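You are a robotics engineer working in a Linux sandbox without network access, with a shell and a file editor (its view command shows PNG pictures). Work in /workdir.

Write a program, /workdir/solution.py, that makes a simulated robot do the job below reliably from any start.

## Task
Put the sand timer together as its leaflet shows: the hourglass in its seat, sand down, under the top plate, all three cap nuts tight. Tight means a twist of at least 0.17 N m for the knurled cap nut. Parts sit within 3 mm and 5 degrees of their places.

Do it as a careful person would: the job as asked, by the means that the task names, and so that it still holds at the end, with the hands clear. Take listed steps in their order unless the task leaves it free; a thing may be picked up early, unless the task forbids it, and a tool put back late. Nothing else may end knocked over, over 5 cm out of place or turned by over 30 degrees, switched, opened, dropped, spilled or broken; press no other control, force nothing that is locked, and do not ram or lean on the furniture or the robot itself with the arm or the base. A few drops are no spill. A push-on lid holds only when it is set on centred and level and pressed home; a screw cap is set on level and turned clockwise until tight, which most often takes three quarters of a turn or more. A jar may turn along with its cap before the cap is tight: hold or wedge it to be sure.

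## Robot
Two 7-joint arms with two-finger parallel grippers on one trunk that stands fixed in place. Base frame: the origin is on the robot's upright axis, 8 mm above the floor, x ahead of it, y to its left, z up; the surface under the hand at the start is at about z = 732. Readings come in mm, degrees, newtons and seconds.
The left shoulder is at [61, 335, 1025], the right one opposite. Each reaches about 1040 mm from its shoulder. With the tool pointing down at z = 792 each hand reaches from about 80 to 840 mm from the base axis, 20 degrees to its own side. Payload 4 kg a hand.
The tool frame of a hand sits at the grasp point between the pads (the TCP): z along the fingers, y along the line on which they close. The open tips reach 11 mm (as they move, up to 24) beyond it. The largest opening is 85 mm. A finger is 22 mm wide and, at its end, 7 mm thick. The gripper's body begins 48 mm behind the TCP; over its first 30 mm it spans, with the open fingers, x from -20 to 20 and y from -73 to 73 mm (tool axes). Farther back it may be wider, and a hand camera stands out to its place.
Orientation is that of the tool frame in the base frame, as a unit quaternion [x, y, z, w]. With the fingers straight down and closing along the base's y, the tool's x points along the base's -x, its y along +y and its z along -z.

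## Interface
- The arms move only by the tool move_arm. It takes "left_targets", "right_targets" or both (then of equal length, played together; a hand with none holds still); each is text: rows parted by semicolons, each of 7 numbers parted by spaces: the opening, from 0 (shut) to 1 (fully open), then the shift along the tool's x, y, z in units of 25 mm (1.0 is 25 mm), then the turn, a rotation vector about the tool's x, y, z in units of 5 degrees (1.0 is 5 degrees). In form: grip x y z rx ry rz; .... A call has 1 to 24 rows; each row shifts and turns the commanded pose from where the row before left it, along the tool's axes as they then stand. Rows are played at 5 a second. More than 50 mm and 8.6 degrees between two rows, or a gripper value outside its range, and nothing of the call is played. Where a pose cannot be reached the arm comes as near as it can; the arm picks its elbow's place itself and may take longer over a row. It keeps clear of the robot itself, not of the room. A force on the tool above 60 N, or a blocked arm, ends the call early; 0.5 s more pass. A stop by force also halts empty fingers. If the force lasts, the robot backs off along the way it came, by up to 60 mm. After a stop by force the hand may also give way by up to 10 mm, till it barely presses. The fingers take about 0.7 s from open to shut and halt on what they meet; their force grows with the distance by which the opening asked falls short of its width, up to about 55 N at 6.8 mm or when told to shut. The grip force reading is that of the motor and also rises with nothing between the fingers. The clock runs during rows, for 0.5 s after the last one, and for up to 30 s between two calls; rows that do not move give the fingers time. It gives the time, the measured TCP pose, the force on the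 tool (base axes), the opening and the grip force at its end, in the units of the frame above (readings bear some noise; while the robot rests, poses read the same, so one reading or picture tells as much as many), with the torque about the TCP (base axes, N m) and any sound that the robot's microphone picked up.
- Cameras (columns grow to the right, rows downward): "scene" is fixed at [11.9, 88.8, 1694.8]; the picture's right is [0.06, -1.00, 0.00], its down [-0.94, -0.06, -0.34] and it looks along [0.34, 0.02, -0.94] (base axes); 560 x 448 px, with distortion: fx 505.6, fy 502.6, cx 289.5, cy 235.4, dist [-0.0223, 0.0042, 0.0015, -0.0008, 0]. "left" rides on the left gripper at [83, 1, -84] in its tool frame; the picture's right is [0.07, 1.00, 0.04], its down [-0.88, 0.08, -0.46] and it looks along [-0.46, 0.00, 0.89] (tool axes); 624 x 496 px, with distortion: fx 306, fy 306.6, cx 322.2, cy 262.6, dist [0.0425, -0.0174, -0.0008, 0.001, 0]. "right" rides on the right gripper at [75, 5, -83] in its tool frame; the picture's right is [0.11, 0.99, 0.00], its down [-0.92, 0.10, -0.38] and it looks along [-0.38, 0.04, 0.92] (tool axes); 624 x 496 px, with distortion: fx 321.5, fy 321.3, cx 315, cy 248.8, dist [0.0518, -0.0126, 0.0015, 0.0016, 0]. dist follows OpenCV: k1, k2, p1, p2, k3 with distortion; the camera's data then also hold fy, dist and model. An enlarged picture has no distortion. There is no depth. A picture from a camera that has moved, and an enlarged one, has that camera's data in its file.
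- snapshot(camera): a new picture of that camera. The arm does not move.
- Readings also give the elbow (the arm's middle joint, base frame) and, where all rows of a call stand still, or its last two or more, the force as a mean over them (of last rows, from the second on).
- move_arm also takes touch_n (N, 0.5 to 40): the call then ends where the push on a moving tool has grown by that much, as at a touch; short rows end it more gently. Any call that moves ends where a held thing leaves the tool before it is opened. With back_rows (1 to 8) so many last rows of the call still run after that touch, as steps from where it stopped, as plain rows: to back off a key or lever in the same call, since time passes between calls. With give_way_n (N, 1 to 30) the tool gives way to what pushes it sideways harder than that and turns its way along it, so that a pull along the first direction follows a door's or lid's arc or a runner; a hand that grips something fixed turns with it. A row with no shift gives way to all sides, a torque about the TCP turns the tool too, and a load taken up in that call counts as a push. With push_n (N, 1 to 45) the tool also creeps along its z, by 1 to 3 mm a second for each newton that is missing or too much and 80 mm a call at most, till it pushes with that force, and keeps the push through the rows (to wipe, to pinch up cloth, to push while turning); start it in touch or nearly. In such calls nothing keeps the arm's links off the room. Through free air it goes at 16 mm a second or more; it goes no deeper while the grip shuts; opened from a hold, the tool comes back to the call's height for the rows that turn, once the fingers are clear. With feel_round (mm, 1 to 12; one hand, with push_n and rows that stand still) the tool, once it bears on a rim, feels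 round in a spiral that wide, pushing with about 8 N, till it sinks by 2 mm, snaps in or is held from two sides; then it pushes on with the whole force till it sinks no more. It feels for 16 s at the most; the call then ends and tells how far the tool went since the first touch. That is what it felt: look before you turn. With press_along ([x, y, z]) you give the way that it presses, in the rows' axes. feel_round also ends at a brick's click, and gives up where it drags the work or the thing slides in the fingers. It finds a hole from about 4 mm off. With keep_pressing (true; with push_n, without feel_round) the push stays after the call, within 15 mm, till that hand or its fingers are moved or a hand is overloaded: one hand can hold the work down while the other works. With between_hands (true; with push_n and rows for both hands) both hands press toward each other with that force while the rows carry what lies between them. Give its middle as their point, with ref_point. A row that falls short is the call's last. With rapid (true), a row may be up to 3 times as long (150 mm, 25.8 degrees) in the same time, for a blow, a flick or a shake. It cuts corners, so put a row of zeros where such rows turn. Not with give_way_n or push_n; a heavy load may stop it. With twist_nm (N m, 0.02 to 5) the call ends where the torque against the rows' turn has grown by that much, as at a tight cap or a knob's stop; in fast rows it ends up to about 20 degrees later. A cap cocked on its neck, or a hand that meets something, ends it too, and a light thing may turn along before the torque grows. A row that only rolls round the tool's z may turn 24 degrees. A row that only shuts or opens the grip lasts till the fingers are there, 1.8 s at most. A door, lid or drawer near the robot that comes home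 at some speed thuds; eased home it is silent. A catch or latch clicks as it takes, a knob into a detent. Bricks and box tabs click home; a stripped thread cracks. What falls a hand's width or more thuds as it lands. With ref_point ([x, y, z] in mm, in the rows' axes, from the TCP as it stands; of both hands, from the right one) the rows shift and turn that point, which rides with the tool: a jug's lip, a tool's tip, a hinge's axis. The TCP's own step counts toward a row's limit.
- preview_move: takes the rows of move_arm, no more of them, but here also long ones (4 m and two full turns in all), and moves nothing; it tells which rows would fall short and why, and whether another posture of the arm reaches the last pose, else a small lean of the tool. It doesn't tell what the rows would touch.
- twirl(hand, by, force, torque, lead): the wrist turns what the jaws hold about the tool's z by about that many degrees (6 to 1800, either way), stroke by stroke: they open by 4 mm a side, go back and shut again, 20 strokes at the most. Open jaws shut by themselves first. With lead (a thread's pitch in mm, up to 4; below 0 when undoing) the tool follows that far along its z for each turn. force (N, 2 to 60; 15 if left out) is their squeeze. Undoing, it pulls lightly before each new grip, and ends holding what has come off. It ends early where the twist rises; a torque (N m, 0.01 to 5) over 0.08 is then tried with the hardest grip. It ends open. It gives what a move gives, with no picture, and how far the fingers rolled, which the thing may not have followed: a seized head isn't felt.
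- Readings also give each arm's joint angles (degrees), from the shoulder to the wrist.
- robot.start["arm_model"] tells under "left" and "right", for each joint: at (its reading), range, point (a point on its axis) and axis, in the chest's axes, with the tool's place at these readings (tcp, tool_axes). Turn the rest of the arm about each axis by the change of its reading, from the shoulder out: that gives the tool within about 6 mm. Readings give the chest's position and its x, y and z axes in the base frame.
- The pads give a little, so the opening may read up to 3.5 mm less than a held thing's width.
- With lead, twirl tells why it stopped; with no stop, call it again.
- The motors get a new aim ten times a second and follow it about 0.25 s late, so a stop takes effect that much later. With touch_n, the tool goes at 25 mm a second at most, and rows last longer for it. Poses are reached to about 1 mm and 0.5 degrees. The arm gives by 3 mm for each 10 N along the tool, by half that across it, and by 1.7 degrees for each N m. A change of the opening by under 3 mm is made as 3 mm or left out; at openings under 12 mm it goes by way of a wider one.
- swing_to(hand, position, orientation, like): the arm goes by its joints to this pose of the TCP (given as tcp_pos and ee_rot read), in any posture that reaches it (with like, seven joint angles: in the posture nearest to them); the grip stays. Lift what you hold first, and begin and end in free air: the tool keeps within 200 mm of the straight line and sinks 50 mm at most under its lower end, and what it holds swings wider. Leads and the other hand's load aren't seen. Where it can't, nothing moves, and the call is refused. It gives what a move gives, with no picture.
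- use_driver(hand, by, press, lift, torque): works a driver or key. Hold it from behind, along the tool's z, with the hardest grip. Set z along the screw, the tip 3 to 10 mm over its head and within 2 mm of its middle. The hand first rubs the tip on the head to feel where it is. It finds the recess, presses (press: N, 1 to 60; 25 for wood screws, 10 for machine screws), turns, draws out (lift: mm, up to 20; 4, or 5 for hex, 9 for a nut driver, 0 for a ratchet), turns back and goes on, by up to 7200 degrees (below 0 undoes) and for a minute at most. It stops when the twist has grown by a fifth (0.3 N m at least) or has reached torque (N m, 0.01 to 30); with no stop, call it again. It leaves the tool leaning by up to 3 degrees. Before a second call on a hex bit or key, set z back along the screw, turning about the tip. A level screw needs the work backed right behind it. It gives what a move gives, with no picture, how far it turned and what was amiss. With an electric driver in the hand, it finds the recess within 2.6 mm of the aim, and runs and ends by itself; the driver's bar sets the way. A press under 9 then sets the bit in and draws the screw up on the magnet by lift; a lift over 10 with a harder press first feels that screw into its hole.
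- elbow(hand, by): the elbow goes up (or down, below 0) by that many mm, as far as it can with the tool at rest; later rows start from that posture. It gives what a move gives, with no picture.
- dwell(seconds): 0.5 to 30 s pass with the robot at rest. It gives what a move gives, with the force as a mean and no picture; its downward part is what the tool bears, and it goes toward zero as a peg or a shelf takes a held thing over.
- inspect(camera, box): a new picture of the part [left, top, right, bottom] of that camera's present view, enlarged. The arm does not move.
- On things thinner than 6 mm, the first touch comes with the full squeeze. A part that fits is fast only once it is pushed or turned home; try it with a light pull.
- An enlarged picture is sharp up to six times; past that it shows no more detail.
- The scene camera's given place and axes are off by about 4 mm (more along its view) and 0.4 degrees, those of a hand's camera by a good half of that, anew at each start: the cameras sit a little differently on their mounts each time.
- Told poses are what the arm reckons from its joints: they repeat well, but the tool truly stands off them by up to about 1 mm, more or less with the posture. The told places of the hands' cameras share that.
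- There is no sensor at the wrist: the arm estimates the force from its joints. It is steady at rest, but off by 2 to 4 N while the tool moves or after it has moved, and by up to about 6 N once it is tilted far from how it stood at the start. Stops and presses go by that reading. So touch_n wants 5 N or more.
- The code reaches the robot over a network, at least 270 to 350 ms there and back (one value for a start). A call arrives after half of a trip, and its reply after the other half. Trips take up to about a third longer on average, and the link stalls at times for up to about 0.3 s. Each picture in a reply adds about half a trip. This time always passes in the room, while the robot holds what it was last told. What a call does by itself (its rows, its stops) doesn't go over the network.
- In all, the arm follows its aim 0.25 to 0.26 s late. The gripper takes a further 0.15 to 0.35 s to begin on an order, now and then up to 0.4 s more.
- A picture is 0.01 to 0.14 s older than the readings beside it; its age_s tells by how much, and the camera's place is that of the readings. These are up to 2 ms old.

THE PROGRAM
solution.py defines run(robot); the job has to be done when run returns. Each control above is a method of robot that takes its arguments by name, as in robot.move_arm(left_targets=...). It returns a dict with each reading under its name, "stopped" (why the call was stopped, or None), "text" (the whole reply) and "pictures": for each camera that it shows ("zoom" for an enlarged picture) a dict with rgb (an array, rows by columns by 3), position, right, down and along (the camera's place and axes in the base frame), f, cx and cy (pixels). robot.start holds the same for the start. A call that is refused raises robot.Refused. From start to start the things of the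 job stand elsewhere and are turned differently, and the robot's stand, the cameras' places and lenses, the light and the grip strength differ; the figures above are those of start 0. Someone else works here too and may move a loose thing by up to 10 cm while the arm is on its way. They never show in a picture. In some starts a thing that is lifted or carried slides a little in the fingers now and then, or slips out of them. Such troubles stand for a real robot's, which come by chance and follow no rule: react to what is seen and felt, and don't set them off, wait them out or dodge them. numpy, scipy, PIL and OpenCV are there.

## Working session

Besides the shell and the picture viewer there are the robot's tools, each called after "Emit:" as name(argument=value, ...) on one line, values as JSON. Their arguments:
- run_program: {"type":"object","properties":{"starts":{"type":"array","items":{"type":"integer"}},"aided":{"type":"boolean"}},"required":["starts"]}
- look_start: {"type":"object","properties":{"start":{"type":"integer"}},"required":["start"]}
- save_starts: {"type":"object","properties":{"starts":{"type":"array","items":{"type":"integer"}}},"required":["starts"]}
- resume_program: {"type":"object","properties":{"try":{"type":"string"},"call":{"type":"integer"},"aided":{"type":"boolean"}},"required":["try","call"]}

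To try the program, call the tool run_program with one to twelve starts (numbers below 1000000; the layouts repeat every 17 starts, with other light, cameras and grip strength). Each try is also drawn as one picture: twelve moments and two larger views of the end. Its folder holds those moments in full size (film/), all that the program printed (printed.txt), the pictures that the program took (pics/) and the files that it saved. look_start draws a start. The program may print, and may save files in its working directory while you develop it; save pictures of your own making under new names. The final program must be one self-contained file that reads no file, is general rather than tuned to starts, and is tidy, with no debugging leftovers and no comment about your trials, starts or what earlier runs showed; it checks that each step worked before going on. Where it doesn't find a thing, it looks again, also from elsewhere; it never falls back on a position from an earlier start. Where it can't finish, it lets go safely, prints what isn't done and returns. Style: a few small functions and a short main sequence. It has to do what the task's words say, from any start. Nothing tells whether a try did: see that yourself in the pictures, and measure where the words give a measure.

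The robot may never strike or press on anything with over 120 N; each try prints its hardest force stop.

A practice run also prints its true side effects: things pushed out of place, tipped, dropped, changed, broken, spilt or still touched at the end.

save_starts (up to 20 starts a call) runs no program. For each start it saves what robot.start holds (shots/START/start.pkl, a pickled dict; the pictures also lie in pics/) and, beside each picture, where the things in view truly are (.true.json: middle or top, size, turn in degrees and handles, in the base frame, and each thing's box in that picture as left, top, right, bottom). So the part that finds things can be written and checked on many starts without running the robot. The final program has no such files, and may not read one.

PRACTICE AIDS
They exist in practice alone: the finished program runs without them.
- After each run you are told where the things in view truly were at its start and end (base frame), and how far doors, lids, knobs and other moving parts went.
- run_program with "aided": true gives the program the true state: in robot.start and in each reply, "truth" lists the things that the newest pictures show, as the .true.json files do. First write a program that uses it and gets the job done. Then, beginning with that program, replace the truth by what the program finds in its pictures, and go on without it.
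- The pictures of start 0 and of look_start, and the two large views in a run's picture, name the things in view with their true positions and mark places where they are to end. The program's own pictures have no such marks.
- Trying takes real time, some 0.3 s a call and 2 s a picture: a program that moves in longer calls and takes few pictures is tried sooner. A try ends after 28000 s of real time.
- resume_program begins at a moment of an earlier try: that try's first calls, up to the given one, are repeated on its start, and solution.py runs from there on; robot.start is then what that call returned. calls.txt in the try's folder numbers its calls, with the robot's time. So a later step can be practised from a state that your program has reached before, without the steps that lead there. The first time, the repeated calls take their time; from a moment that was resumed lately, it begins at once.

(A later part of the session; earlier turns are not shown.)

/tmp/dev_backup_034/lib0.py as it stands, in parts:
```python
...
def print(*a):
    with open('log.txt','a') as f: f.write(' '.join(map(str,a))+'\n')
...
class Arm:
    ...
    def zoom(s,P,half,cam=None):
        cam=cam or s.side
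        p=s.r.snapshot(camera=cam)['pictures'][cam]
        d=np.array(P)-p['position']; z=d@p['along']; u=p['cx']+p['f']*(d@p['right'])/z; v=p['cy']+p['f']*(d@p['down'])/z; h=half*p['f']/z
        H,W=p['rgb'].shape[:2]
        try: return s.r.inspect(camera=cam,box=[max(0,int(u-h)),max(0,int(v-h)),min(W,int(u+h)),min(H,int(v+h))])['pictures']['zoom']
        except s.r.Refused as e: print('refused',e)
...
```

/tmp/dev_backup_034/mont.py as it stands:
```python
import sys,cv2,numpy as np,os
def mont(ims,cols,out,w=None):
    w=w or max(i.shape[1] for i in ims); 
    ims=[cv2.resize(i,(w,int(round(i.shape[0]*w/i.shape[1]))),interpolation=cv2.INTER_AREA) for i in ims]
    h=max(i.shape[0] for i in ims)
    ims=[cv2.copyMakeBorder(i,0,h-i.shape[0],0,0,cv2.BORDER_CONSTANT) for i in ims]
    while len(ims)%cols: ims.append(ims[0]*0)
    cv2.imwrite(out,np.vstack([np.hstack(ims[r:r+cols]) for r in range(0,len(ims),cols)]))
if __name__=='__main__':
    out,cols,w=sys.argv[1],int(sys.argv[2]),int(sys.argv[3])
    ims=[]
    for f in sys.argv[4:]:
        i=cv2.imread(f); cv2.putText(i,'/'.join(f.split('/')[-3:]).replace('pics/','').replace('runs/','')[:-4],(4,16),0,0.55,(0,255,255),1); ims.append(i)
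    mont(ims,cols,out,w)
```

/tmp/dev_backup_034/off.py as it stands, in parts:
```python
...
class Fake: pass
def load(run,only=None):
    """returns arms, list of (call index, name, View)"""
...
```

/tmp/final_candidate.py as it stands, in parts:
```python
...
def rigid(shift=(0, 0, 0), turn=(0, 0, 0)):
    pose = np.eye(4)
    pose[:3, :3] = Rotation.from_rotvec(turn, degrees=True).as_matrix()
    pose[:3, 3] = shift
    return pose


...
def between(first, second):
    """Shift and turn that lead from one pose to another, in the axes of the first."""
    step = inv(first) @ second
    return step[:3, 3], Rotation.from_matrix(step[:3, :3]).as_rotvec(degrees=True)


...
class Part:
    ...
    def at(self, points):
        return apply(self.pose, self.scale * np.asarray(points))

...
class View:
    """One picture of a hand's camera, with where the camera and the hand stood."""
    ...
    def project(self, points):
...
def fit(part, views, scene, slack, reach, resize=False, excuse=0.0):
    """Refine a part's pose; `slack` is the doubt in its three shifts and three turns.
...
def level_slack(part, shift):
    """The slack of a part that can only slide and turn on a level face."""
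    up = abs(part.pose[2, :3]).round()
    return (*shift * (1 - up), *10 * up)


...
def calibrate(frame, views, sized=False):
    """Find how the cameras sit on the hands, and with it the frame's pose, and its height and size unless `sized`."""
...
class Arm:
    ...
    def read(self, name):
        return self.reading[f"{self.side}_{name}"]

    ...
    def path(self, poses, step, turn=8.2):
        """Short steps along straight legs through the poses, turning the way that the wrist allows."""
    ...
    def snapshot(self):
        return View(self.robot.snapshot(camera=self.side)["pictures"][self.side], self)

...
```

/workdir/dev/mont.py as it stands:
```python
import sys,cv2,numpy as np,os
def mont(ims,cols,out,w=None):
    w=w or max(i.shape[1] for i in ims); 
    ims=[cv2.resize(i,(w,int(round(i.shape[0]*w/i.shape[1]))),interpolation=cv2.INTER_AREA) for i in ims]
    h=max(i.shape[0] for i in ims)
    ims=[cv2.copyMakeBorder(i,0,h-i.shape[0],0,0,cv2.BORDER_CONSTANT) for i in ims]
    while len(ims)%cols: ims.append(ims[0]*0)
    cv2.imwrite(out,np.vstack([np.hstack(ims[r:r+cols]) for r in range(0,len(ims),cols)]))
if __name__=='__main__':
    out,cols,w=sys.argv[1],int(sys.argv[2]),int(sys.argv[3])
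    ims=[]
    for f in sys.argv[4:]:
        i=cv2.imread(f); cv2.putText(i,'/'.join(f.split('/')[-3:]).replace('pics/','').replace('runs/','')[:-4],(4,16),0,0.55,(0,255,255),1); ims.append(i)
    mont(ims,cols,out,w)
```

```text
Trouble: the nut does not come down tight on the plate.
Trouble: the right arm did not arrive: stopped in row 6 (right hand): the held thing left the tool; the commanded pose is now the measured one.
Trouble: the nut does not come down tight on the plate.
Trouble: the nut does not come down tight on the plate.
Trouble: the frame is not where it was expected.
Trouble: the nut does not come down tight on the plate.
Trouble: the nut does not come down tight on the plate.
Trouble: the nut does not come down tight on the plate.
Trouble: the nut does not come down tight on the plate.
Trouble: the nut does not come down tight on the plate.
Trouble: the nut does not come down tight on the plate.
Trouble: the nut does not come down tight on the plate.
Trouble: the nut does not come down tight on the plate.
Trouble: the nut does not come down tight on the plate.
Trouble: the nut does not come down tight on the plate.
Trouble: the nut does not come down tight on the plate.
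Not done: fitting the cap nut, cap nut.

start 112: the program ran to its end; ended at 1123 s after 347 calls; force stops 0; side effects: none; picture: runs/037_start112/film.png
truly, at the start (base frame, mm): sand timer frame middle [510.0, 90.0, 820.0], turned -90.0 degrees; hourglass middle [441.0, -32.0, 805.0], turned 76.0 degrees; three-armed top plate middle [337.0, -121.0, 747.0], turned 91.0 degrees; knurled cap nut middle [458.0, 282.0, 749.0], turned 7.0 degrees; knurled cap nut middle [372.0, 135.0, 749.0], turned -32.0 degrees; knurled cap nut middle [541.0, -79.0, 749.0], turned -95.0 degrees; business card box middle [533.0, 380.0, 748.0], turned -63.0 degrees; demo reel box middle [401.0, 405.0, 748.0], turned -153.0 degrees; yellow video plug middle [438.0, -366.0, 746.0], turned -101.0 degrees; leaflet middle [733.0, -35.0, 873.0], turned -95.0 degrees; yellow video plug middle [491.0, -417.0, 746.0], turned -90.0 degrees; yellow video lead middle [349.0, -402.0, 743.0]; red mailer right lid wing middle [497.0, 515.0, 742.0], turned to 0.0 degrees (shut 90.0, open 0.0); white sound plug middle [422.0, -468.0, 746.0], turned -70.0 degrees; red mailer tuck flap middle [638.0, 525.0, 742.0], turned to -0.0 degrees (shut 90.0, open 0.0); red mailer right back ear middle [429.0, 577.0, 742.0], turned to 0.0 degrees (shut 90.0, open 0.0)
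truly, at the end (base frame, mm): sand timer frame middle [511.0, 88.0, 820.0], turned -95.0 degrees; hourglass middle [511.0, 87.0, 818.0], turned 101.0 degrees; three-armed top plate middle [508.0, 95.0, 884.0], turned 25.0 degrees; knurled cap nut middle [494.0, 123.0, 899.0], turned -56.0 degrees; knurled cap nut middle [551.0, 84.0, 899.0], turned -126.0 degrees; knurled cap nut middle [489.0, 55.0, 899.0], turned -137.0 degrees; white sound plug middle [405.0, -572.0, 746.0], turned -108.0 degrees; white sound plug middle [422.0, -468.0, 746.0], turned -70.0 degrees; red mailer right back ear middle [429.0, 577.0, 742.0], turned to 0.0 degrees (shut 90.0, open 0.0); white sound lead middle [296.0, -514.0, 743.0]; demo reel box middle [401.0, 405.0, 748.0], turned -153.0 degrees; red mailer right inner wall middle [310.0, 593.0, 742.0], turned to 0.0 degrees (shut 90.0, open 0.0); red mailer right lid wing middle [497.0, 515.0, 742.0], turned to 0.0 degrees (shut 90.0, open 0.0); yellow video lead middle [349.0, -402.0, 743.0]; yellow video plug middle [491.0, -417.0, 746.0], turned -90.0 degrees; yellow video plug middle [438.0, -366.0, 746.0], turned -101.0 degrees
truly, parts that move: red mailer right lid wing turns from 90 (shut) to 0 (open) degrees: 0 at the start, 0 to 0 on the way, 0 at the end; red mailer tuck flap turns from 90 (shut) to 0 (open) degrees: -0 at the start, -0 to -0 on the way, -0 at the end; red mailer right back ear turns from 90 (shut) to 0 (open) degrees: 0 at the start, 0 to 0 on the way, 0 at the end; red mailer right inner wall turns from 90 (shut) to 0 (open) degrees: 0 at the start, 0 to 0 on the way, 0 at the end; red mailer lid turns from 90 (shut) to 0 (open) degrees: -0 at the start, -0 to -0 on the way, -0 at the end; red mailer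 right outer wall turns from 90 (shut) to 0 (open) degrees: -0 at the start, -0 to -0 on the way, -0 at the end; red mailer back wall turns from 90 (shut) to 0 (open) degrees: -0 at the start, -0 to -0 on the way, -0 at the end
The sand timer is assembled.

start 113: the program ran to its end; ended at 1460 s after 492 calls; force stops 0; side effects: none; picture: runs/037_start113/film.png
truly, at the start (base frame, mm): sand timer frame middle [351.0, 83.0, 816.0], turned 9.0 degrees; hourglass middle [377.0, 218.0, 801.0], turned -119.0 degrees; three-armed top plate middle [479.0, 71.0, 740.0], turned -147.0 degrees; knurled cap nut middle [245.0, 238.0, 742.0], turned -33.0 degrees; knurled cap nut middle [464.0, -51.0, 742.0], turned -4.0 degrees; knurled cap nut middle [327.0, -20.0, 742.0], turned -103.0 degrees; yellow video plug middle [486.0, -253.0, 739.0], turned -128.0 degrees; business card box middle [457.0, 419.0, 742.0], turned 15.0 degrees; leaflet middle [678.0, 157.0, 866.0], turned -88.0 degrees; yellow video plug middle [454.0, -276.0, 739.0], turned -59.0 degrees; yellow video lead middle [361.0, -249.0, 736.0]; demo reel box middle [288.0, 473.0, 742.0], turned 65.0 degrees; white sound plug middle [436.0, -431.0, 739.0], turned -124.0 degrees; red mailer right inner wall middle [444.0, 618.0, 735.0], turned to 0.0 degrees (shut 90.0, open 0.0)
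truly, at the end (base frame, mm): sand timer frame middle [350.0, 93.0, 816.0], turned 5.0 degrees; hourglass middle [350.0, 93.0, 814.0], turned -131.0 degrees; three-armed top plate middle [358.0, 90.0, 883.0], turned -115.0 degrees; knurled cap nut middle [347.0, 134.0, 898.0], turned -161.0 degrees; knurled cap nut middle [387.0, 76.0, 898.0], turned -124.0 degrees; knurled cap nut middle [316.0, 70.0, 898.0], turned -155.0 degrees; white sound lead middle [350.0, -454.0, 736.0]; demo reel box middle [288.0, 473.0, 742.0], turned 65.0 degrees; white sound plug middle [436.0, -431.0, 739.0], turned -124.0 degrees; white sound plug middle [492.0, -515.0, 739.0], turned -113.0 degrees; business card box middle [457.0, 419.0, 742.0], turned 15.0 degrees; yellow video plug middle [454.0, -276.0, 739.0], turned -59.0 degrees; yellow video lead middle [361.0, -249.0, 736.0]; yellow video plug middle [486.0, -253.0, 739.0], turned -128.0 degrees
truly, parts that move: red mailer right inner wall turns from 90 (shut) to 0 (open) degrees: 0 at the start, 0 to 0 on the way, 0 at the end; red mailer right front ear turns from 90 (shut) to 0 (open) degrees: -0 at the start, -0 to -0 on the way, -0 at the end; red mailer right wall top turns from 90 (shut) to 0 (open) degrees: 0 at the start, 0 to 0 on the way, 0 at the end; red mailer right outer wall turns from 90 (shut) to 0 (open) degrees: -0 at the start, -0 to -0 on the way, -0 at the end; red mailer right back ear turns from 90 (shut) to 0 (open) degrees: 0 at the start, 0 to 0 on the way, 0 at the end
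Trouble: the left hand has no proper hold of the top plate.
Trouble: the left arm did not arrive: stopped in row 6 (left hand): the held thing left the tool; the commanded pose is now the measured one.
The sand timer is assembled.
```

```bash
cd /workdir; md5sum solution.py /tmp/final_candidate.py; ls runs/037_start111; ls runs/037_start111/pics | grep png | head -70 | tr '\n' ' '; echo; sed -n 60,150p runs/037_start111/calls.txt | grep -v preview | awk '{printf "%s:%s:%s ", $1,$2,$4}'
```

```text
9464fedb47bd28d60887c48bcace1cca  solution.py
9464fedb47bd28d60887c48bcace1cca  /tmp/final_candidate.py
calls.txt
film
film.png
pics
printed.txt
solution.py
000_left.png 000_right.png 000_scene.png 010_left.png 013_left.png 015_left.png 018_left.png 025_right.png 028_right.png 030_right.png 033_right.png 036_zoom.png 038_zoom.png 041_zoom.png 044_zoom.png 047_zoom.png 049_zoom.png 073_zoom.png 080_zoom.png 088_zoom.png 089_zoom.png 093_zoom.png 094_zoom.png 1014_left.png 1016_left.png 1018_left.png 1020_left.png 1027_right.png 1029_right.png 102_zoom.png 1031_right.png 1033_right.png 1035_zoom.png 1036_zoom.png 1038_zoom.png 103_zoom.png 1042_zoom.png 1049_zoom.png 1050_zoom.png 1057_zoom.png 1058_zoom.png 106_zoom.png 1077_left.png 1080_left.png 1082_left.png 1084_left.png 1090_right.png 1092_right.png 1094_right.png 1096_right.png 1098_zoom.png 1099_zoom.png 1101_zoom.png 1106_zoom.png 1113_zoom.png 1114_zoom.png 1121_zoom.png 1122_zoom.png 113_zoom.png 1142_left.png 1144_left.png 1146_left.png 1148_left.png 1154_right.png 1156_right.png 1158_right.png 1160_right.png 1162_zoom.png 1163_zoom.png 1165_zoom.png 
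60:136.3:move_arm 61:136.8:inspect 62:139.0:move_arm 63:140.7:move_arm 64:142.2:move_arm 65:144.2:move_arm 66:146.4:move_arm 67:148.3:move_arm 68:148.6:inspect 69:149.2:inspect 70:154.1:move_arm 71:155.4:move_arm 72:155.7:inspect 73:156.3:inspect 74:158.0:move_arm 75:159.5:move_arm 76:163.5:move_arm 77:165.4:move_arm 79:168.8:move_arm 80:169.2:inspect 81:169.8:inspect 82:172.2:move_arm 83:172.5:inspect 85:177.0:move_arm 86:182.6:move_arm 87:184.5:move_arm 88:187.4:move_arm 89:187.8:inspect 90:190.1:move_arm 91:191.8:move_arm 92:193.3:move_arm 93:195.4:move_arm 94:197.6:move_arm 95:209.2:move_arm 96:210.5:move_arm 97:210.9:inspect 98:211.5:inspect 99:215.3:move_arm 100:216.7:move_arm 101:221.6:move_arm 102:223.5:move_arm 104:226.9:move_arm 105:227.3:inspect 106:228.0:inspect 107:232.1:move_arm 108:232.4:inspect 110:236.4:move_arm 111:242.1:move_arm 112:243.9:move_arm 113:246.7:move_arm 114:247.1:inspect 115:249.3:move_arm 116:251.1:move_arm 117:252.5:move_arm 118:254.6:move_arm 119:256.7:move_arm 120:262.9:move_arm 121:264.6:move_arm 123:268.1:move_arm 124:269.5:move_arm 126:271.1:move_arm 127:273.1:move_arm 129:277.5:move_arm 130:279.3:swing_to 131:281.7:move_arm 132:282.1:snapshot 133:285.3:move_arm 134:285.6:snapshot 135:289.1:move_arm 136:289.4:snapshot 137:292.7:move_arm 138:293.1:snapshot 139:294.3:move_arm 141:297.4:move_arm 142:299.7:swing_to 143:303.5:move_arm 144:303.9:snapshot 145:306.5:move_arm 146:306.9:snapshot 147:310.3:move_arm 148:310.6:snapshot 149:313.8:move_arm 150:314.2:snapshot 
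```

View /workdir/runs/037_start111/film.png

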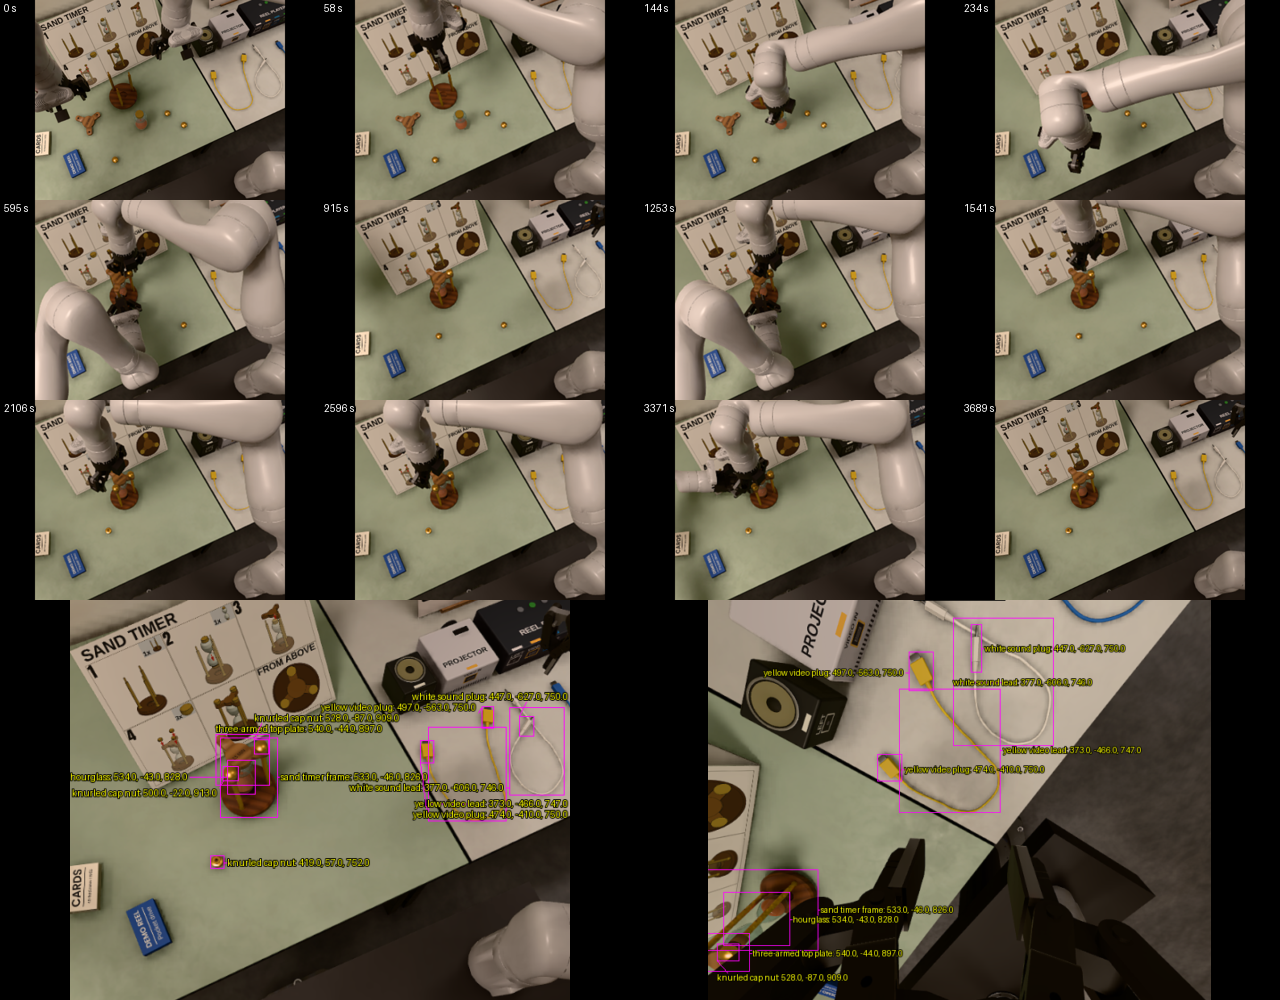

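```bash
cd /workdir; ls runs/037_start111/pics | grep zoom.png | sort -n | head -34 | tr '\n' ' '; cat > dev/mz.py <<'EOF'
import sys,cv2,numpy as np
w=int(sys.argv[1]); ims=[]
for a in sys.argv[2:]:
    run,cs=a.split(':')
    for c in cs.split(','):
        im=cv2.imread('/workdir/runs/%s/pics/%03d_zoom.png'%(run,int(c))); cv2.putText(im,run[9:]+':'+c,(5,40),0,1.3,(255,255,0),2); ims.append(cv2.resize(im,(w,int(w*496/624)),interpolation=cv2.INTER_AREA))
n=1248//w
while len(ims)%n: ims.append(ims[0]*0)
cv2.imwrite('/tmp/a.png',np.vstack([np.hstack(ims[i:i+n]) for i in range(0,len(ims),n)]))
EOF
L=$(ls runs/037_start111/pics | grep zoom.png | sort -n | sed -n '11p;12p;13p;14p;17p;19p' | cut -d_ -f1 | tr '\n' ',' | sed 's/,$//'); python3 dev/mz.py 416 037_start111:$L
```

```text
036_zoom.png 038_zoom.png 041_zoom.png 044_zoom.png 047_zoom.png 049_zoom.png 073_zoom.png 080_zoom.png 088_zoom.png 089_zoom.png 093_zoom.png 094_zoom.png 102_zoom.png 103_zoom.png 106_zoom.png 113_zoom.png 123_zoom.png 124_zoom.png 132_zoom.png 133_zoom.png 135_zoom.png 143_zoom.png 185_zoom.png 192_zoom.png 201_zoom.png 202_zoom.png 207_zoom.png 208_zoom.png 216_zoom.png 217_zoom.png 219_zoom.png 222_zoom.png 230_zoom.png 231_zoom.png 
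```

View /tmp/a.png

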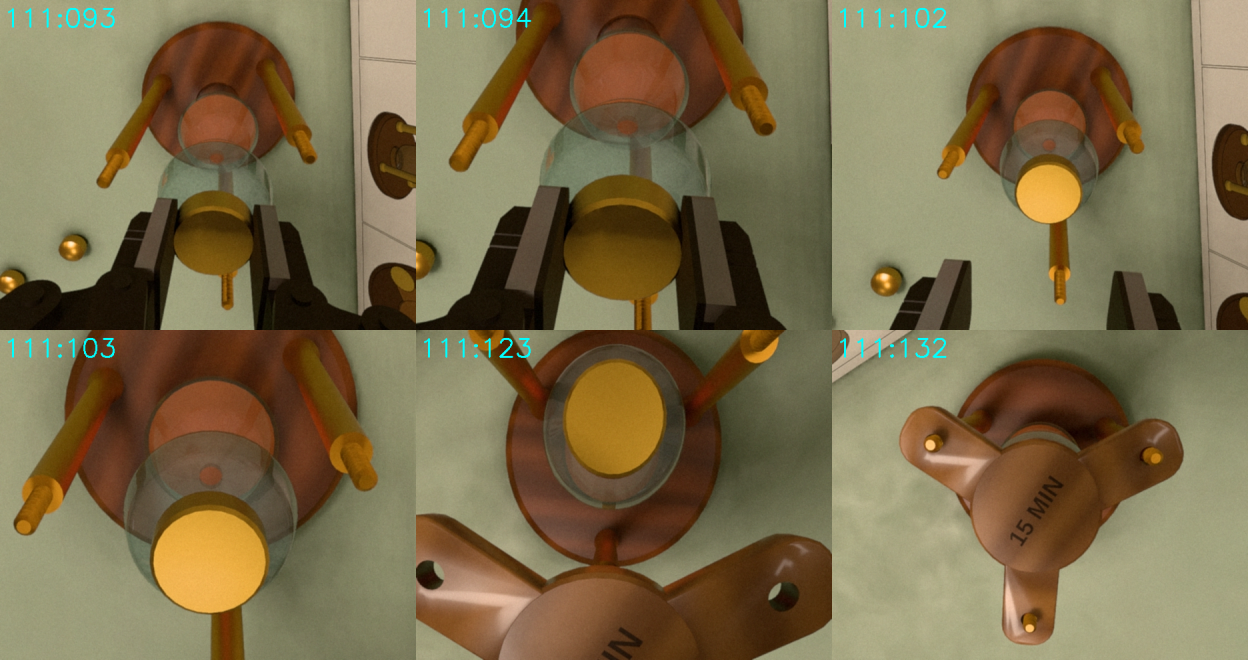

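```bash
cd /workdir; cat runs/037_start111/pics/103_zoom.json | head -c 700; echo; cat runs/037_start111/pics/000_right.json | head -c 700; echo; ls runs/037_start111/pics | grep zoom.png | sort -n | sed -n 25,75p | tr '\n' ' '; sed -n 150,260p runs/037_start111/calls.txt | grep -v preview | awk '{printf "%s:%s:%s ", $1,$2,substr($4,1,3)}'
```

```text
{"position": [535.9, 34.7, 1066.8], "right": [0.9981, -0.0509, -0.0365], "down": [-0.0316, -0.912, 0.4091], "along": [-0.0541, -0.4071, -0.9117], "f": 1277.1, "cx": 267.8, "cy": 366.2, "age_s": 0.026}
{"position": [419.0, -223.5, 1093.1], "right": [-0.0442, 0.9979, -0.0485], "down": [0.9071, 0.0604, 0.4166], "along": [0.4187, -0.0256, -0.9078], "f": 321.0, "cx": 314.8, "cy": 256.3, "fy": 320.3, "dist": [0.0469, 0.0005, -0.0013, 0.0005, 0], "model": "radial", "age_s": 0.023}
201_zoom.png 202_zoom.png 207_zoom.png 208_zoom.png 216_zoom.png 217_zoom.png 219_zoom.png 222_zoom.png 230_zoom.png 231_zoom.png 239_zoom.png 240_zoom.png 248_zoom.png 249_zoom.png 257_zoom.png 258_zoom.png 299_zoom.png 300_zoom.png 302_zoom.png 305_zoom.png 313_zoom.png 314_zoom.png 322_zoom.png 323_zoom.png 363_zoom.png 364_zoom.png 366_zoom.png 370_zoom.png 377_zoom.png 378_zoom.png 386_zoom.png 387_zoom.png 427_zoom.png 428_zoom.png 430_zoom.png 433_zoom.png 441_zoom.png 442_zoom.png 449_zoom.png 450_zoom.png 490_zoom.png 491_zoom.png 494_zoom.png 497_zoom.png 504_zoom.png 505_zoom.png 512_zoom.png 514_zoom.png 554_zoom.png 555_zoom.png 557_zoom.png 150:314.2:sna 151:321.3:mov 152:321.7:ins 154:325.5:mov 155:331.2:mov 156:333.1:mov 157:336.0:mov 158:336.4:ins 159:338.4:mov 160:340.2:mov 161:341.6:mov 162:343.7:mov 163:345.9:mov 164:357.4:mov 165:358.6:mov 166:359.0:ins 167:359.6:ins 168:361.5:mov 169:362.9:mov 170:366.1:mov 171:367.7:mov 172:368.1:ins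 173:368.7:ins 174:370.3:mov 175:371.8:mov 176:375.4:mov 177:377.3:mov 179:380.1:mov 180:380.5:ins 181:381.2:ins 182:382.7:mov 183:383.1:ins 185:388.7:mov 186:389.1:ins 187:395.7:mov 188:397.1:mov 189:400.0:mov 190:402.7:mov 191:404.8:mov 192:406.4:mov 193:406.8:ins 194:407.4:ins 195:409.1:mov 196:410.8:mov 197:412.3:mov 198:476.2:twi 199:481.9:mov 200:483.1:mov 201:483.5:ins 202:484.1:ins 203:486.1:mov 204:487.8:mov 205:489.2:mov 206:552.2:twi 207:558.0:mov 208:559.5:mov 209:559.8:ins 210:560.5:ins 211:562.5:mov 212:564.2:mov 213:565.6:mov 214:594.7:twi 215:606.3:twi 216:609.0:mov 217:609.4:ins 218:610.0:ins 219:612.0:mov 221:615.5:mov 222:617.2:mov 224:622.4:mov 225:624.5:swi 226:626.4:mov 228:628.4:mov 229:630.3:mov 231:631.7:mov 232:632.8:mov 234:637.0:mov 235:638.9:swi 236:641.9:mov 237:642.2:sna 238:645.4:mov 239:645.9:sna 240:648.5:mov 241:648.9:sna 242:652.2:mov 243:652.5:sna 244:654.5:mov 246:657.8:mov 247:659.9:swi 248:662.9:mov 249:663.3:sna 250:665.9:mov 251:666.3:sna 252:669.0:mov 253:669.3:sna 254:672.6:mov 255:672.9:sna 256:682.4:mov 257:682.7:ins 258:683.3:ins 259:684.8:mov 260:685.1:ins 
```

```bash
cd /workdir/dev; cat > jv.py <<'EOF'
from off import *
def jarm(run,side):
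    a=Fake(); a.side=side; a.camera_error=np.eye(4); a.width=40; a.pose=S.rigid((0,0,3000)); return a
def jview(run,n,arm,kind='zoom'):
    b='/workdir/runs/%s/pics/%03d_%s'%(run,n,kind); p=json.load(open(b+'.json')); p['rgb']=cv2.imread(b+'.png')[:,:,::-1]
    v=S.View(p,arm); v.tool=v.told@S.rigid((0,0,-3000)); 
    def cover(parts):
        m=np.zeros(v.warmth.shape,np.uint8)
        for c in [q.at(c) for q in parts for c in q.kind.outlines]: cv2.fillConvexPoly(m,cv2.convexHull(v.project(c).round().astype(np.int32)),1)
        return m
    v.cover=cover; return v
def zooms(run): return sorted(int(os.path.basename(f).split('_')[0]) for f in glob.glob('/workdir/runs/%s/pics/*zoom.png'%run))
EOF
cat > t24.py <<'EOF'
from jv import *
for run,(x,y,zm,yaw,tab) in (('037_start111',(530,-42,826,66,743.7)),('037_start110',(471,-160,827,-7,745.6)),('037_start112',(510,90,820,-90,740.7)),('037_start103',(485,-51,808,-90,731.3))):
    arm=jarm(run,'right'); Z=zooms(run)
    f=S.Part(S.FRAME,S.rigid((x,y,tab),S.UP*(yaw+90)),(zm-tab)/79.5)
    V=[jview(run,n,arm) for n in Z[:6]]
    S.calibrate(f,V); S.calibrate(f,V); print(run,f.place,f.scale)
    def show(n,kind,z,slack):
        v=jview(run,n,arm); p=S.Part(kind,S.rigid(S.UP*z*f.scale),f.scale,f); g=S.Part(S.HOURGLASS,S.rigid(S.UP*S.SEAT*f.scale),f.scale,f)
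        q0=S.fit(f,[v],[f,S.Part(kind,p.pose,f.scale),S.Part(S.HOURGLASS,g.pose,f.scale)],S.level_slack(f,4),6,excuse=.7)
        for sl in (S.level_slack(p,4),slack):
            p.local=s=S.rigid(S.UP*z*f.scale); q=S.fit(p,[v],[f,p],sl,6,excuse=.7); print('  ',n,kind.name,'qf %.2f q %.2f'%(q0,q),*S.between(s,p.local))
    show(Z[12],S.HOURGLASS,S.SEAT,(4,4,4,3,3,0)); show(Z[16],S.HOURGLASS,S.SEAT,(4,4,4,3,3,0)); show(Z[18],S.PLATE,S.SHOULDER,(1,1,4,3,3,2))
EOF
python3 t24.py; python3 mz.py 416 037_start111:201,207,216,230,248,257
```

```text
037_start111 [530.62 -41.15 742.83] 1.0159841935573015
   102 hourglass qf 1.00 q 1.00 [-0.63 -0.24  0.  ] [0.   0.   0.81]
   102 hourglass qf 1.00 q 1.00 [ 0.2   0.28 -0.63] [ 0.09 -0.44  0.  ]
   123 hourglass qf 0.96 q 0.00 [0. 0. 0.] [0. 0. 0.]
   123 hourglass qf 0.96 q 0.00 [0. 0. 0.] [0. 0. 0.]
   132 top plate qf 1.00 q 1.00 [ 0.42 -0.53  0.  ] [0.   0.   0.19]
   132 top plate qf 1.00 q 1.00 [ 0.31 -0.51  0.51] [0.23 0.04 0.22]
037_start110 [ 470.75 -159.65  750.56] 1.015002028923516
   101 hourglass qf 0.98 q 0.98 [ 0.4  -0.65  0.  ] [ 0.    0.   -0.01]
   101 hourglass qf 0.98 q 0.98 [ 0.04 -0.15 -0.17] [0.2  0.14 0.  ]
   123 hourglass qf 0.96 q 0.00 [0. 0. 0.] [0. 0. 0.]
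   123 hourglass qf 0.96 q 0.00 [0. 0. 0.] [0. 0. 0.]
   133 top plate qf 1.00 q 0.98 [0.29 0.46 0.  ] [ 0.    0.   -0.64]
   133 top plate qf 1.00 q 0.98 [0.33 0.38 0.34] [-0.16  0.18 -0.6 ]
037_start112 [509.66  89.83 741.05] 0.9871353435929244
   107 hourglass qf 1.00 q 1.00 [ 0.01 -0.44  0.  ] [0.   0.   0.02]
   107 hourglass qf 1.00 q 1.00 [-0.19 -0.06  0.47] [0.22 0.2  0.  ]
   129 hourglass qf 0.98 q 0.00 [0. 0. 0.] [0. 0. 0.]
   129 hourglass qf 0.98 q 0.00 [0. 0. 0.] [0. 0. 0.]
   138 top plate qf 1.00 q 1.00 [0.19 0.08 0.  ] [0.   0.   0.45]
   138 top plate qf 1.00 q 1.00 [ 0.19 -0.03  0.5 ] [-0.14  0.5   0.53]
037_start103 [485.22 -50.43 738.37] 0.9485960300660556
   102 hourglass qf 0.99 q 1.00 [-0.25  0.53  0.  ] [ 0.    0.   -0.55]
   102 hourglass qf 0.99 q 1.00 [-0.27 -0.08 -0.44] [-0.18  0.03  0.  ]
   122 hourglass qf 0.98 q 0.00 [0. 0. 0.] [0. 0. 0.]
   122 hourglass qf 0.98 q 0.00 [0. 0. 0.] [0. 0. 0.]
   132 top plate qf 0.99 q 1.00 [ 0.41 -0.35  0.  ] [0.   0.   2.12]
   132 top plate qf 0.99 q 1.00 [ 0.47 -0.18  0.65] [0.34 0.38 2.03]
```

View /tmp/a.png

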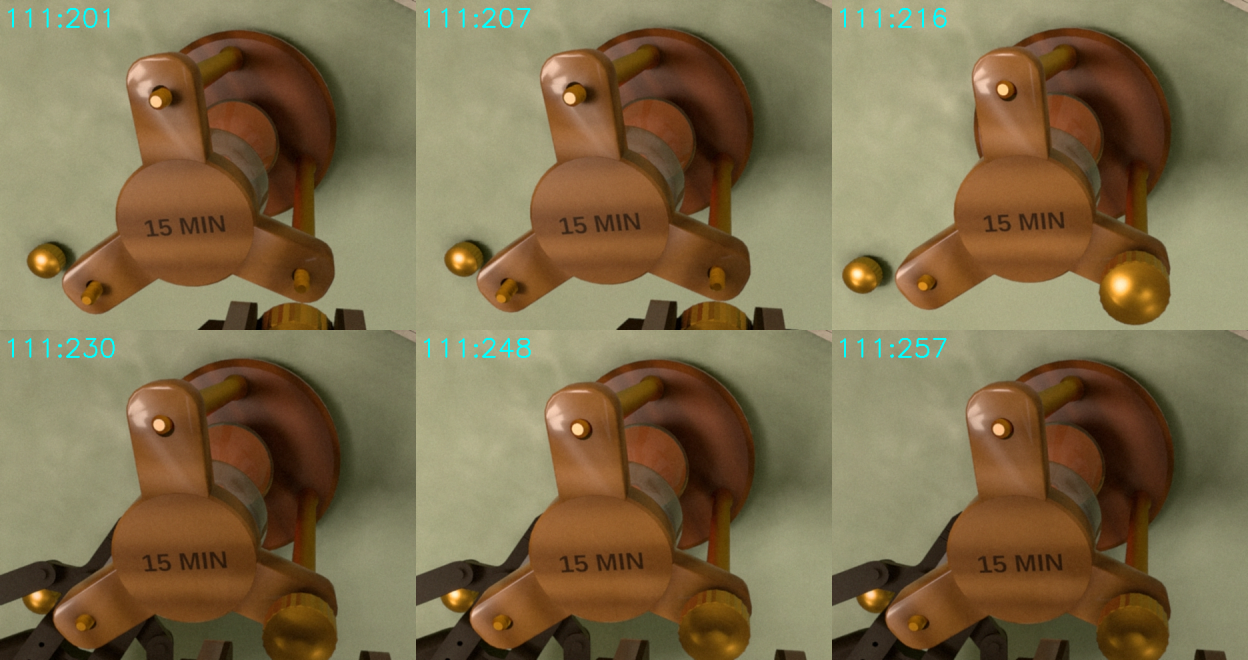

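```bash
cd /workdir; cat > solution.py <<'EOF'
def run(robot):
    print(robot.start["text"][:900])
    r = robot.snapshot(camera="right")
    for t in r.get("truth", []):
        if any(k in t["name"] for k in ("hourglass", "plate", "frame")) or t["centre"][2] > 890:
            print({k: v for k, v in t.items() if k in ("name", "centre", "tilt", "foot_top_z")})
EOF
```

```text
(no output)
```

Emit:
resume_program(try="037_start111", call=176, aided=true)

```text
start 111: the program ran to its end; ended at 376 s after 1 calls; force stops 0; side effects: st nut2 is still touched; picture: runs/038_start111/film.png
truly, at the start (base frame, mm): sand timer frame middle [530.0, -42.0, 826.0], turned 66.0 degrees; hourglass middle [392.0, -64.0, 811.0], turned -117.0 degrees; three-armed top plate middle [487.0, 122.0, 750.0], turned -42.0 degrees; knurled cap nut middle [308.0, 70.0, 752.0], turned 132.0 degrees; knurled cap nut middle [330.0, -211.0, 752.0], turned -93.0 degrees; knurled cap nut middle [397.0, -172.0, 752.0], turned 167.0 degrees; demo reel box middle [352.0, 207.0, 751.0], turned 5.0 degrees; yellow video plug middle [474.0, -410.0, 750.0], turned -110.0 degrees; leaflet middle [728.0, -69.0, 877.0], turned -83.0 degrees; business card box middle [466.0, 295.0, 752.0], turned -16.0 degrees; yellow video lead middle [373.0, -466.0, 747.0]; red mailer right inner wall middle [524.0, 408.0, 745.0], turned to 0.0 degrees (shut 90.0, open 0.0); red mailer right front ear middle [405.0, 421.0, 745.0], turned to -0.0 degrees (shut 90.0, open 0.0); yellow video plug middle [497.0, -563.0, 750.0], turned -121.0 degrees; red mailer right wall top middle [504.0, 436.0, 745.0], turned to 0.0 degrees (shut 90.0, open 0.0)
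truly, at the end (base frame, mm): sand timer frame middle [533.0, -42.0, 826.0], turned 64.0 degrees; hourglass middle [534.0, -39.0, 829.0], turned -71.0 degrees; three-armed top plate middle [540.0, -37.0, 897.0], turned -56.0 degrees; knurled cap nut middle [385.0, 29.0, 752.0], turned 135.0 degrees; knurled cap nut middle [330.0, -211.0, 752.0], turned -93.0 degrees; knurled cap nut middle [536.0, -82.0, 914.0], turned 165.0 degrees; leaflet middle [728.0, -69.0, 877.0], turned -83.0 degrees; red mailer front wall middle [332.0, 521.0, 745.0], turned to 0.0 degrees (shut 90.0, open 0.0); red mailer middle [406.0, 573.0, 745.0], turned -54.0 degrees; red mailer right front ear middle [405.0, 421.0, 745.0], turned to -0.0 degrees (shut 90.0, open 0.0); red mailer right outer wall middle [483.0, 465.0, 745.0], turned to -0.0 degrees (shut 90.0, open 0.0); red mailer back wall middle [480.0, 626.0, 745.0], turned to -0.0 degrees (shut 90.0, open 0.0); red mailer right wall top middle [504.0, 436.0, 745.0], turned to 0.0 degrees (shut 90.0, open 0.0); red mailer right back ear middle [551.0, 525.0, 745.0], turned to 0.0 degrees (shut 90.0, open 0.0); red mailer right inner wall middle [524.0, 408.0, 745.0], turned to 0.0 degrees (shut 90.0, open 0.0); yellow video plug middle [474.0, -410.0, 750.0], turned -110.0 degrees
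truly, parts that move: red mailer right inner wall turns from 90 (shut) to 0 (open) degrees: 0 at the start, 0 to 0 on the way, 0 at the end; red mailer right front ear turns from 90 (shut) to 0 (open) degrees: -0 at the start, -0 to -0 on the way, -0 at the end; red mailer right wall top turns from 90 (shut) to 0 (open) degrees: 0 at the start, 0 to 0 on the way, 0 at the end; red mailer right outer wall turns from 90 (shut) to 0 (open) degrees: -0 at the start, -0 to -0 on the way, -0 at the end; red mailer front wall turns from 90 (shut) to 0 (open) degrees: 0 at the start, 0 to 0 on the way, 0 at the end; red mailer back wall turns from 90 (shut) to 0 (open) degrees: -0 at the start, -0 to -0 on the way, -0 at the end; red mailer right back ear turns from 90 (shut) to 0 (open) degrees: 0 at the start, 0 to 0 on the way, 0 at the end; red mailer right lid wing turns from 90 (shut) to 0 (open) degrees: 0 at the start, 0 to 0 on the way, 0 at the end
t: 375.4
left_tcp_pos: [380.2, 519.2, 1079.9]
left_ee_rot: [0.866, 0.5, 0.0, -0.001]
left_wrist_force: [0.0, 0.0, -0.6]
left_ft_torque: [0.03, -0.03, 0.03]
left_gripper_width: 85.2
left_grip_force: 0.0
left_joint angles: [-26.0, 8.4, 5.5, 91.1, -0.7, 80.6, -28.4]
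left_elbow: [113.1, 362.1, 1441.1]
right_tcp_pos: [536.2, -81.6, 932.5]
right_ee_rot: [0.97, 0.243, 0.003, 0.004]
right_wrist_force: [-0.3, 0.1, 0.6]
right_ft_torque: [-0.28, 0.07, 0.04]
right_gripper_width: 21.2
right_grip_force: 53.9
right_joint angles: [8.5, 40.9, -35.8, 76.2, 24.6, 70.3, -17.7]
right_elbow: [331.0, -296.0, 1344.9]
right joints allow a turn about the tool's z of: [220.0, -220.0]
chest position: [0.1, -0.1, 1024.9]
chest axes: [[1.0, 0.0, 0.0], [0.0, 1.0, 0.0], [0.0, 0.0, 1.0]]
stopped in row 14 (right hand): the force on the tool changed by as much as was asked; the commanded pose now lies on the row's line, 
{'name': 'sand timer frame', 'centre': [533.0, -42.0, 826.0], 'tilt': 0, 'foot_top_z': [744.0, 908.0]}
{'name': 'hourglass', 'centre': [534.0, -39.0, 829.0], 'tilt': 4, 'foot_top_z': [760.0, 897.0]}
{'name': 'three-armed top plate', 'centre': [540.0, -37.0, 897.0], 'tilt': 4, 'foot_top_z': [887.0, 908.0]}
{'name': 'knurled cap nut', 'centre': [536.0, -82.0, 914.0], 'tilt': 0, 'foot_top_z': [905.0, 922.0]}
```

```bash
cd /workdir; cat > solution.py <<'EOF'
def show(robot, r):
    T = robot.snapshot(camera="right").get("truth", [])
    s = [(t["name"][-5:], t["centre"], t["tilt"], t["foot_top_z"][0]) for t in T
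         if any(k in t["name"] for k in ("hourglass", "plate", "frame")) or ("nut" in t["name"] and t["centre"][2] > 890)]
    print(r["right_tcp_pos"], r["right_wrist_force"], r["right_ft_torque"][:2], str(s).replace(".0", ""))
def run(robot):
    show(robot, robot.start)
    r = robot.move_arm(right_targets=";".join(["0 0 0 0.06 0 0 0"] * 5))
    for _ in range(9):
        r = robot.move_arm(right_targets="0 0 0 0.02 0 0 0; 0 0 0 0.02 0 0 0")
        show(robot, r)
EOF
```

```text
(no output)
```

Emit:
resume_program(try="037_start111", call=175, aided=true)

```text
start 111: the program ran to its end; ended at 391 s after 20 calls; force stops 0; side effects: st nut2 is still touched; picture: runs/039_start111/film.png
truly, at the start (base frame, mm): sand timer frame middle [530.0, -42.0, 826.0], turned 66.0 degrees; hourglass middle [392.0, -64.0, 811.0], turned -117.0 degrees; three-armed top plate middle [487.0, 122.0, 750.0], turned -42.0 degrees; knurled cap nut middle [308.0, 70.0, 752.0], turned 132.0 degrees; knurled cap nut middle [330.0, -211.0, 752.0], turned -93.0 degrees; knurled cap nut middle [397.0, -172.0, 752.0], turned 167.0 degrees; demo reel box middle [352.0, 207.0, 751.0], turned 5.0 degrees; yellow video plug middle [474.0, -410.0, 750.0], turned -110.0 degrees; leaflet middle [728.0, -69.0, 877.0], turned -83.0 degrees; business card box middle [466.0, 295.0, 752.0], turned -16.0 degrees; yellow video lead middle [373.0, -466.0, 747.0]; red mailer right inner wall middle [524.0, 408.0, 745.0], turned to 0.0 degrees (shut 90.0, open 0.0); red mailer right front ear middle [405.0, 421.0, 745.0], turned to -0.0 degrees (shut 90.0, open 0.0); yellow video plug middle [497.0, -563.0, 750.0], turned -121.0 degrees; red mailer right wall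 top middle [504.0, 436.0, 745.0], turned to 0.0 degrees (shut 90.0, open 0.0)
truly, at the end (base frame, mm): sand timer frame middle [533.0, -42.0, 826.0], turned 64.0 degrees; hourglass middle [533.0, -42.0, 824.0], turned -68.0 degrees; three-armed top plate middle [541.0, -37.0, 893.0], turned -56.0 degrees; knurled cap nut middle [385.0, 29.0, 752.0], turned 135.0 degrees; knurled cap nut middle [330.0, -211.0, 752.0], turned -93.0 degrees; knurled cap nut middle [536.0, -82.0, 914.0], turned 165.0 degrees; leaflet middle [728.0, -69.0, 877.0], turned -83.0 degrees; red mailer front wall middle [332.0, 521.0, 745.0], turned to 0.0 degrees (shut 90.0, open 0.0); red mailer middle [406.0, 573.0, 745.0], turned -54.0 degrees; red mailer right front ear middle [405.0, 421.0, 745.0], turned to -0.0 degrees (shut 90.0, open 0.0); red mailer right outer wall middle [483.0, 465.0, 745.0], turned to -0.0 degrees (shut 90.0, open 0.0); red mailer back wall middle [480.0, 626.0, 745.0], turned to -0.0 degrees (shut 90.0, open 0.0); red mailer right wall top middle [504.0, 436.0, 745.0], turned to 0.0 degrees (shut 90.0, open 0.0); red mailer right back ear middle [551.0, 525.0, 745.0], turned to 0.0 degrees (shut 90.0, open 0.0); red mailer right inner wall middle [524.0, 408.0, 745.0], turned to 0.0 degrees (shut 90.0, open 0.0); yellow video plug middle [474.0, -410.0, 750.0], turned -110.0 degrees
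truly, parts that move: red mailer right inner wall turns from 90 (shut) to 0 (open) degrees: 0 at the start, 0 to 0 on the way, 0 at the end; red mailer right front ear turns from 90 (shut) to 0 (open) degrees: -0 at the start, -0 to -0 on the way, -0 at the end; red mailer right wall top turns from 90 (shut) to 0 (open) degrees: 0 at the start, 0 to 0 on the way, 0 at the end; red mailer right outer wall turns from 90 (shut) to 0 (open) degrees: -0 at the start, -0 to -0 on the way, -0 at the end; red mailer front wall turns from 90 (shut) to 0 (open) degrees: 0 at the start, 0 to 0 on the way, 0 at the end; red mailer back wall turns from 90 (shut) to 0 (open) degrees: -0 at the start, -0 to -0 on the way, -0 at the end; red mailer right back ear turns from 90 (shut) to 0 (open) degrees: 0 at the start, 0 to 0 on the way, 0 at the end; red mailer right lid wing turns from 90 (shut) to 0 (open) degrees: 0 at the start, 0 to 0 on the way, 0 at the end
[536.3, -81.3, 946.3] [-0.8, -1.1, -0.4] [0.1, 0.08] [('frame', [530, -41, 826], 0, 744), ('glass', [531, -41, 824], 0, 757), ('plate', [537, -36, 893], 0, 886), ('p nut', [536, -82, 928], 0, 919)]
[536.7, -80.8, 938.0] [0.8, -0.6, -0.2] [-0.03, 0.27] [('frame', [530, -41, 826], 0, 744), ('glass', [531, -41, 824], 0, 757), ('plate', [537, -36, 893], 0, 886), ('p nut', [536, -81, 919], 0, 911)]
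[536.5, -80.8, 936.7] [0.5, -0.6, 0.3] [-0.02, 0.22] [('frame', [530, -41, 826], 0, 744), ('glass', [531, -41, 824], 0, 757), ('plate', [537, -36, 893], 0, 886), ('p nut', [537, -81, 918], 0, 910)]
[536.3, -80.7, 936.3] [-0.1, -0.4, 0.2] [-0.06, 0.19] [('frame', [530, -41, 826], 0, 744), ('glass', [531, -41, 824], 0, 757), ('plate', [537, -36, 893], 0, 886), ('p nut', [536, -81, 918], 0, 909)]
[536.1, -80.6, 934.8] [0.0, -0.3, 0.0] [-0.06, 0.17] [('frame', [530, -41, 826], 0, 744), ('glass', [531, -41, 824], 0, 757), ('plate', [537, -36, 893], 0, 886), ('p nut', [536, -81, 916], 0, 908)]
[535.9, -81.5, 932.7] [-1.1, -1.4, -1.4] [-0.17, 0.02] [('frame', [533, -41, 826], 0, 744), ('glass', [533, -42, 824], 0, 757), ('plate', [541, -37, 893], 0, 886), ('p nut', [536, -82, 914], 0, 906)]
[536.3, -81.3, 932.9] [-1.1, -2.0, -0.6] [0.07, 0.02] [('frame', [533, -42, 826], 0, 744), ('glass', [533, -42, 824], 0, 757), ('plate', [541, -37, 893], 0, 886), ('p nut', [536, -82, 914], 0, 906)]
[536.4, -81.8, 932.2] [-2.0, -2.5, 0.7] [0.03, -0.1] [('frame', [533, -42, 826], 0, 744), ('glass', [533, -42, 824], 0, 757), ('plate', [541, -37, 893], 0, 886), ('p nut', [536, -82, 914], 0, 905)]
[536.2, -81.0, 932.5] [-1.3, -3.5, 2.2] [0.0, -0.14] [('frame', [533, -41, 826], 0, 744), ('glass', [533, -42, 824], 0, 757), ('plate', [541, -36, 893], 0, 886), ('p nut', [536, -81, 914], 0, 905)]
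[536.2, -81.6, 932.2] [-2.3, -3.9, 3.7] [0.06, -0.14] [('frame', [533, -42, 826], 0, 744), ('glass', [533, -42, 824], 0, 757), ('plate', [541, -37, 893], 0, 886), ('p nut', [536, -82, 914], 0, 905)]
```

```bash
cd /workdir; cp /tmp/final_candidate.py solution.py; cat > dev/cent.py <<'EOF'
import glob,re,sys,numpy as np
R=[]
num=lambda s:[float(x) for x in re.findall(r'-?\d+\.\d*',s)]
for f in sorted(sum([glob.glob('/workdir/runs/%s*/log.txt'%a) for a in sys.argv[1:]],[])):
    L=open(f).read().split('\n')
    for i,l in enumerate(L):
        if 'put_nut>mount>let_go>jaws' in l and 'FEEL' in L[i-1] and 'ERR' in L[i-3]:
            fr=next(x for x in L[i:] if 'FIT frame' in x); d=num(fr.split(' d ')[1])
            R.append((np.hypot(*num(L[i-3])[:2]),np.hypot(*num(L[i-1])[:2]),np.hypot(*d[:2]),abs(d[5])))
R=np.array(R); print(len(R),'before feel / at touch / frame shift / frame turn'); print(np.percentile(R,[25,50,75,90,100],axis=0).round(2)); print(np.corrcoef(R.T).round(2))
EOF
python3 dev/cent.py 033 034 036; grep -n twirl runs/037_start103/calls.txt | awk '{split($1,a,":"); printf "%s@%d ", a[1], $2}'; echo; A=$(ls runs/037_start103/pics | grep zoom.png | sort -n | tail -2 | head -1 | cut -d_ -f1); B=$(ls runs/037_start105/pics | grep zoom.png | sort -n | tail -2 | head -1 | cut -d_ -f1); python3 dev/mz.py 416 037_start103:$A 037_start105:$B
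```

```text
39 before feel / at touch / frame shift / frame turn
[[0.25 0.31 0.35 0.06]
 [0.44 0.58 0.8  0.16]
 [0.6  0.99 1.07 0.44]
 [0.71 1.19 1.51 0.71]
 [1.1  1.53 2.66 1.24]]
[[1.   0.11 0.16 0.34]
 [0.11 1.   0.45 0.37]
 [0.16 0.45 1.   0.56]
 [0.34 0.37 0.56 1.  ]]
154@367 162@443 170@487 171@499 233@666 240@739 247@792 248@804 312@924 313@937 375@1055 376@1067 463@1310 471@1386 479@1428 480@1440 
```

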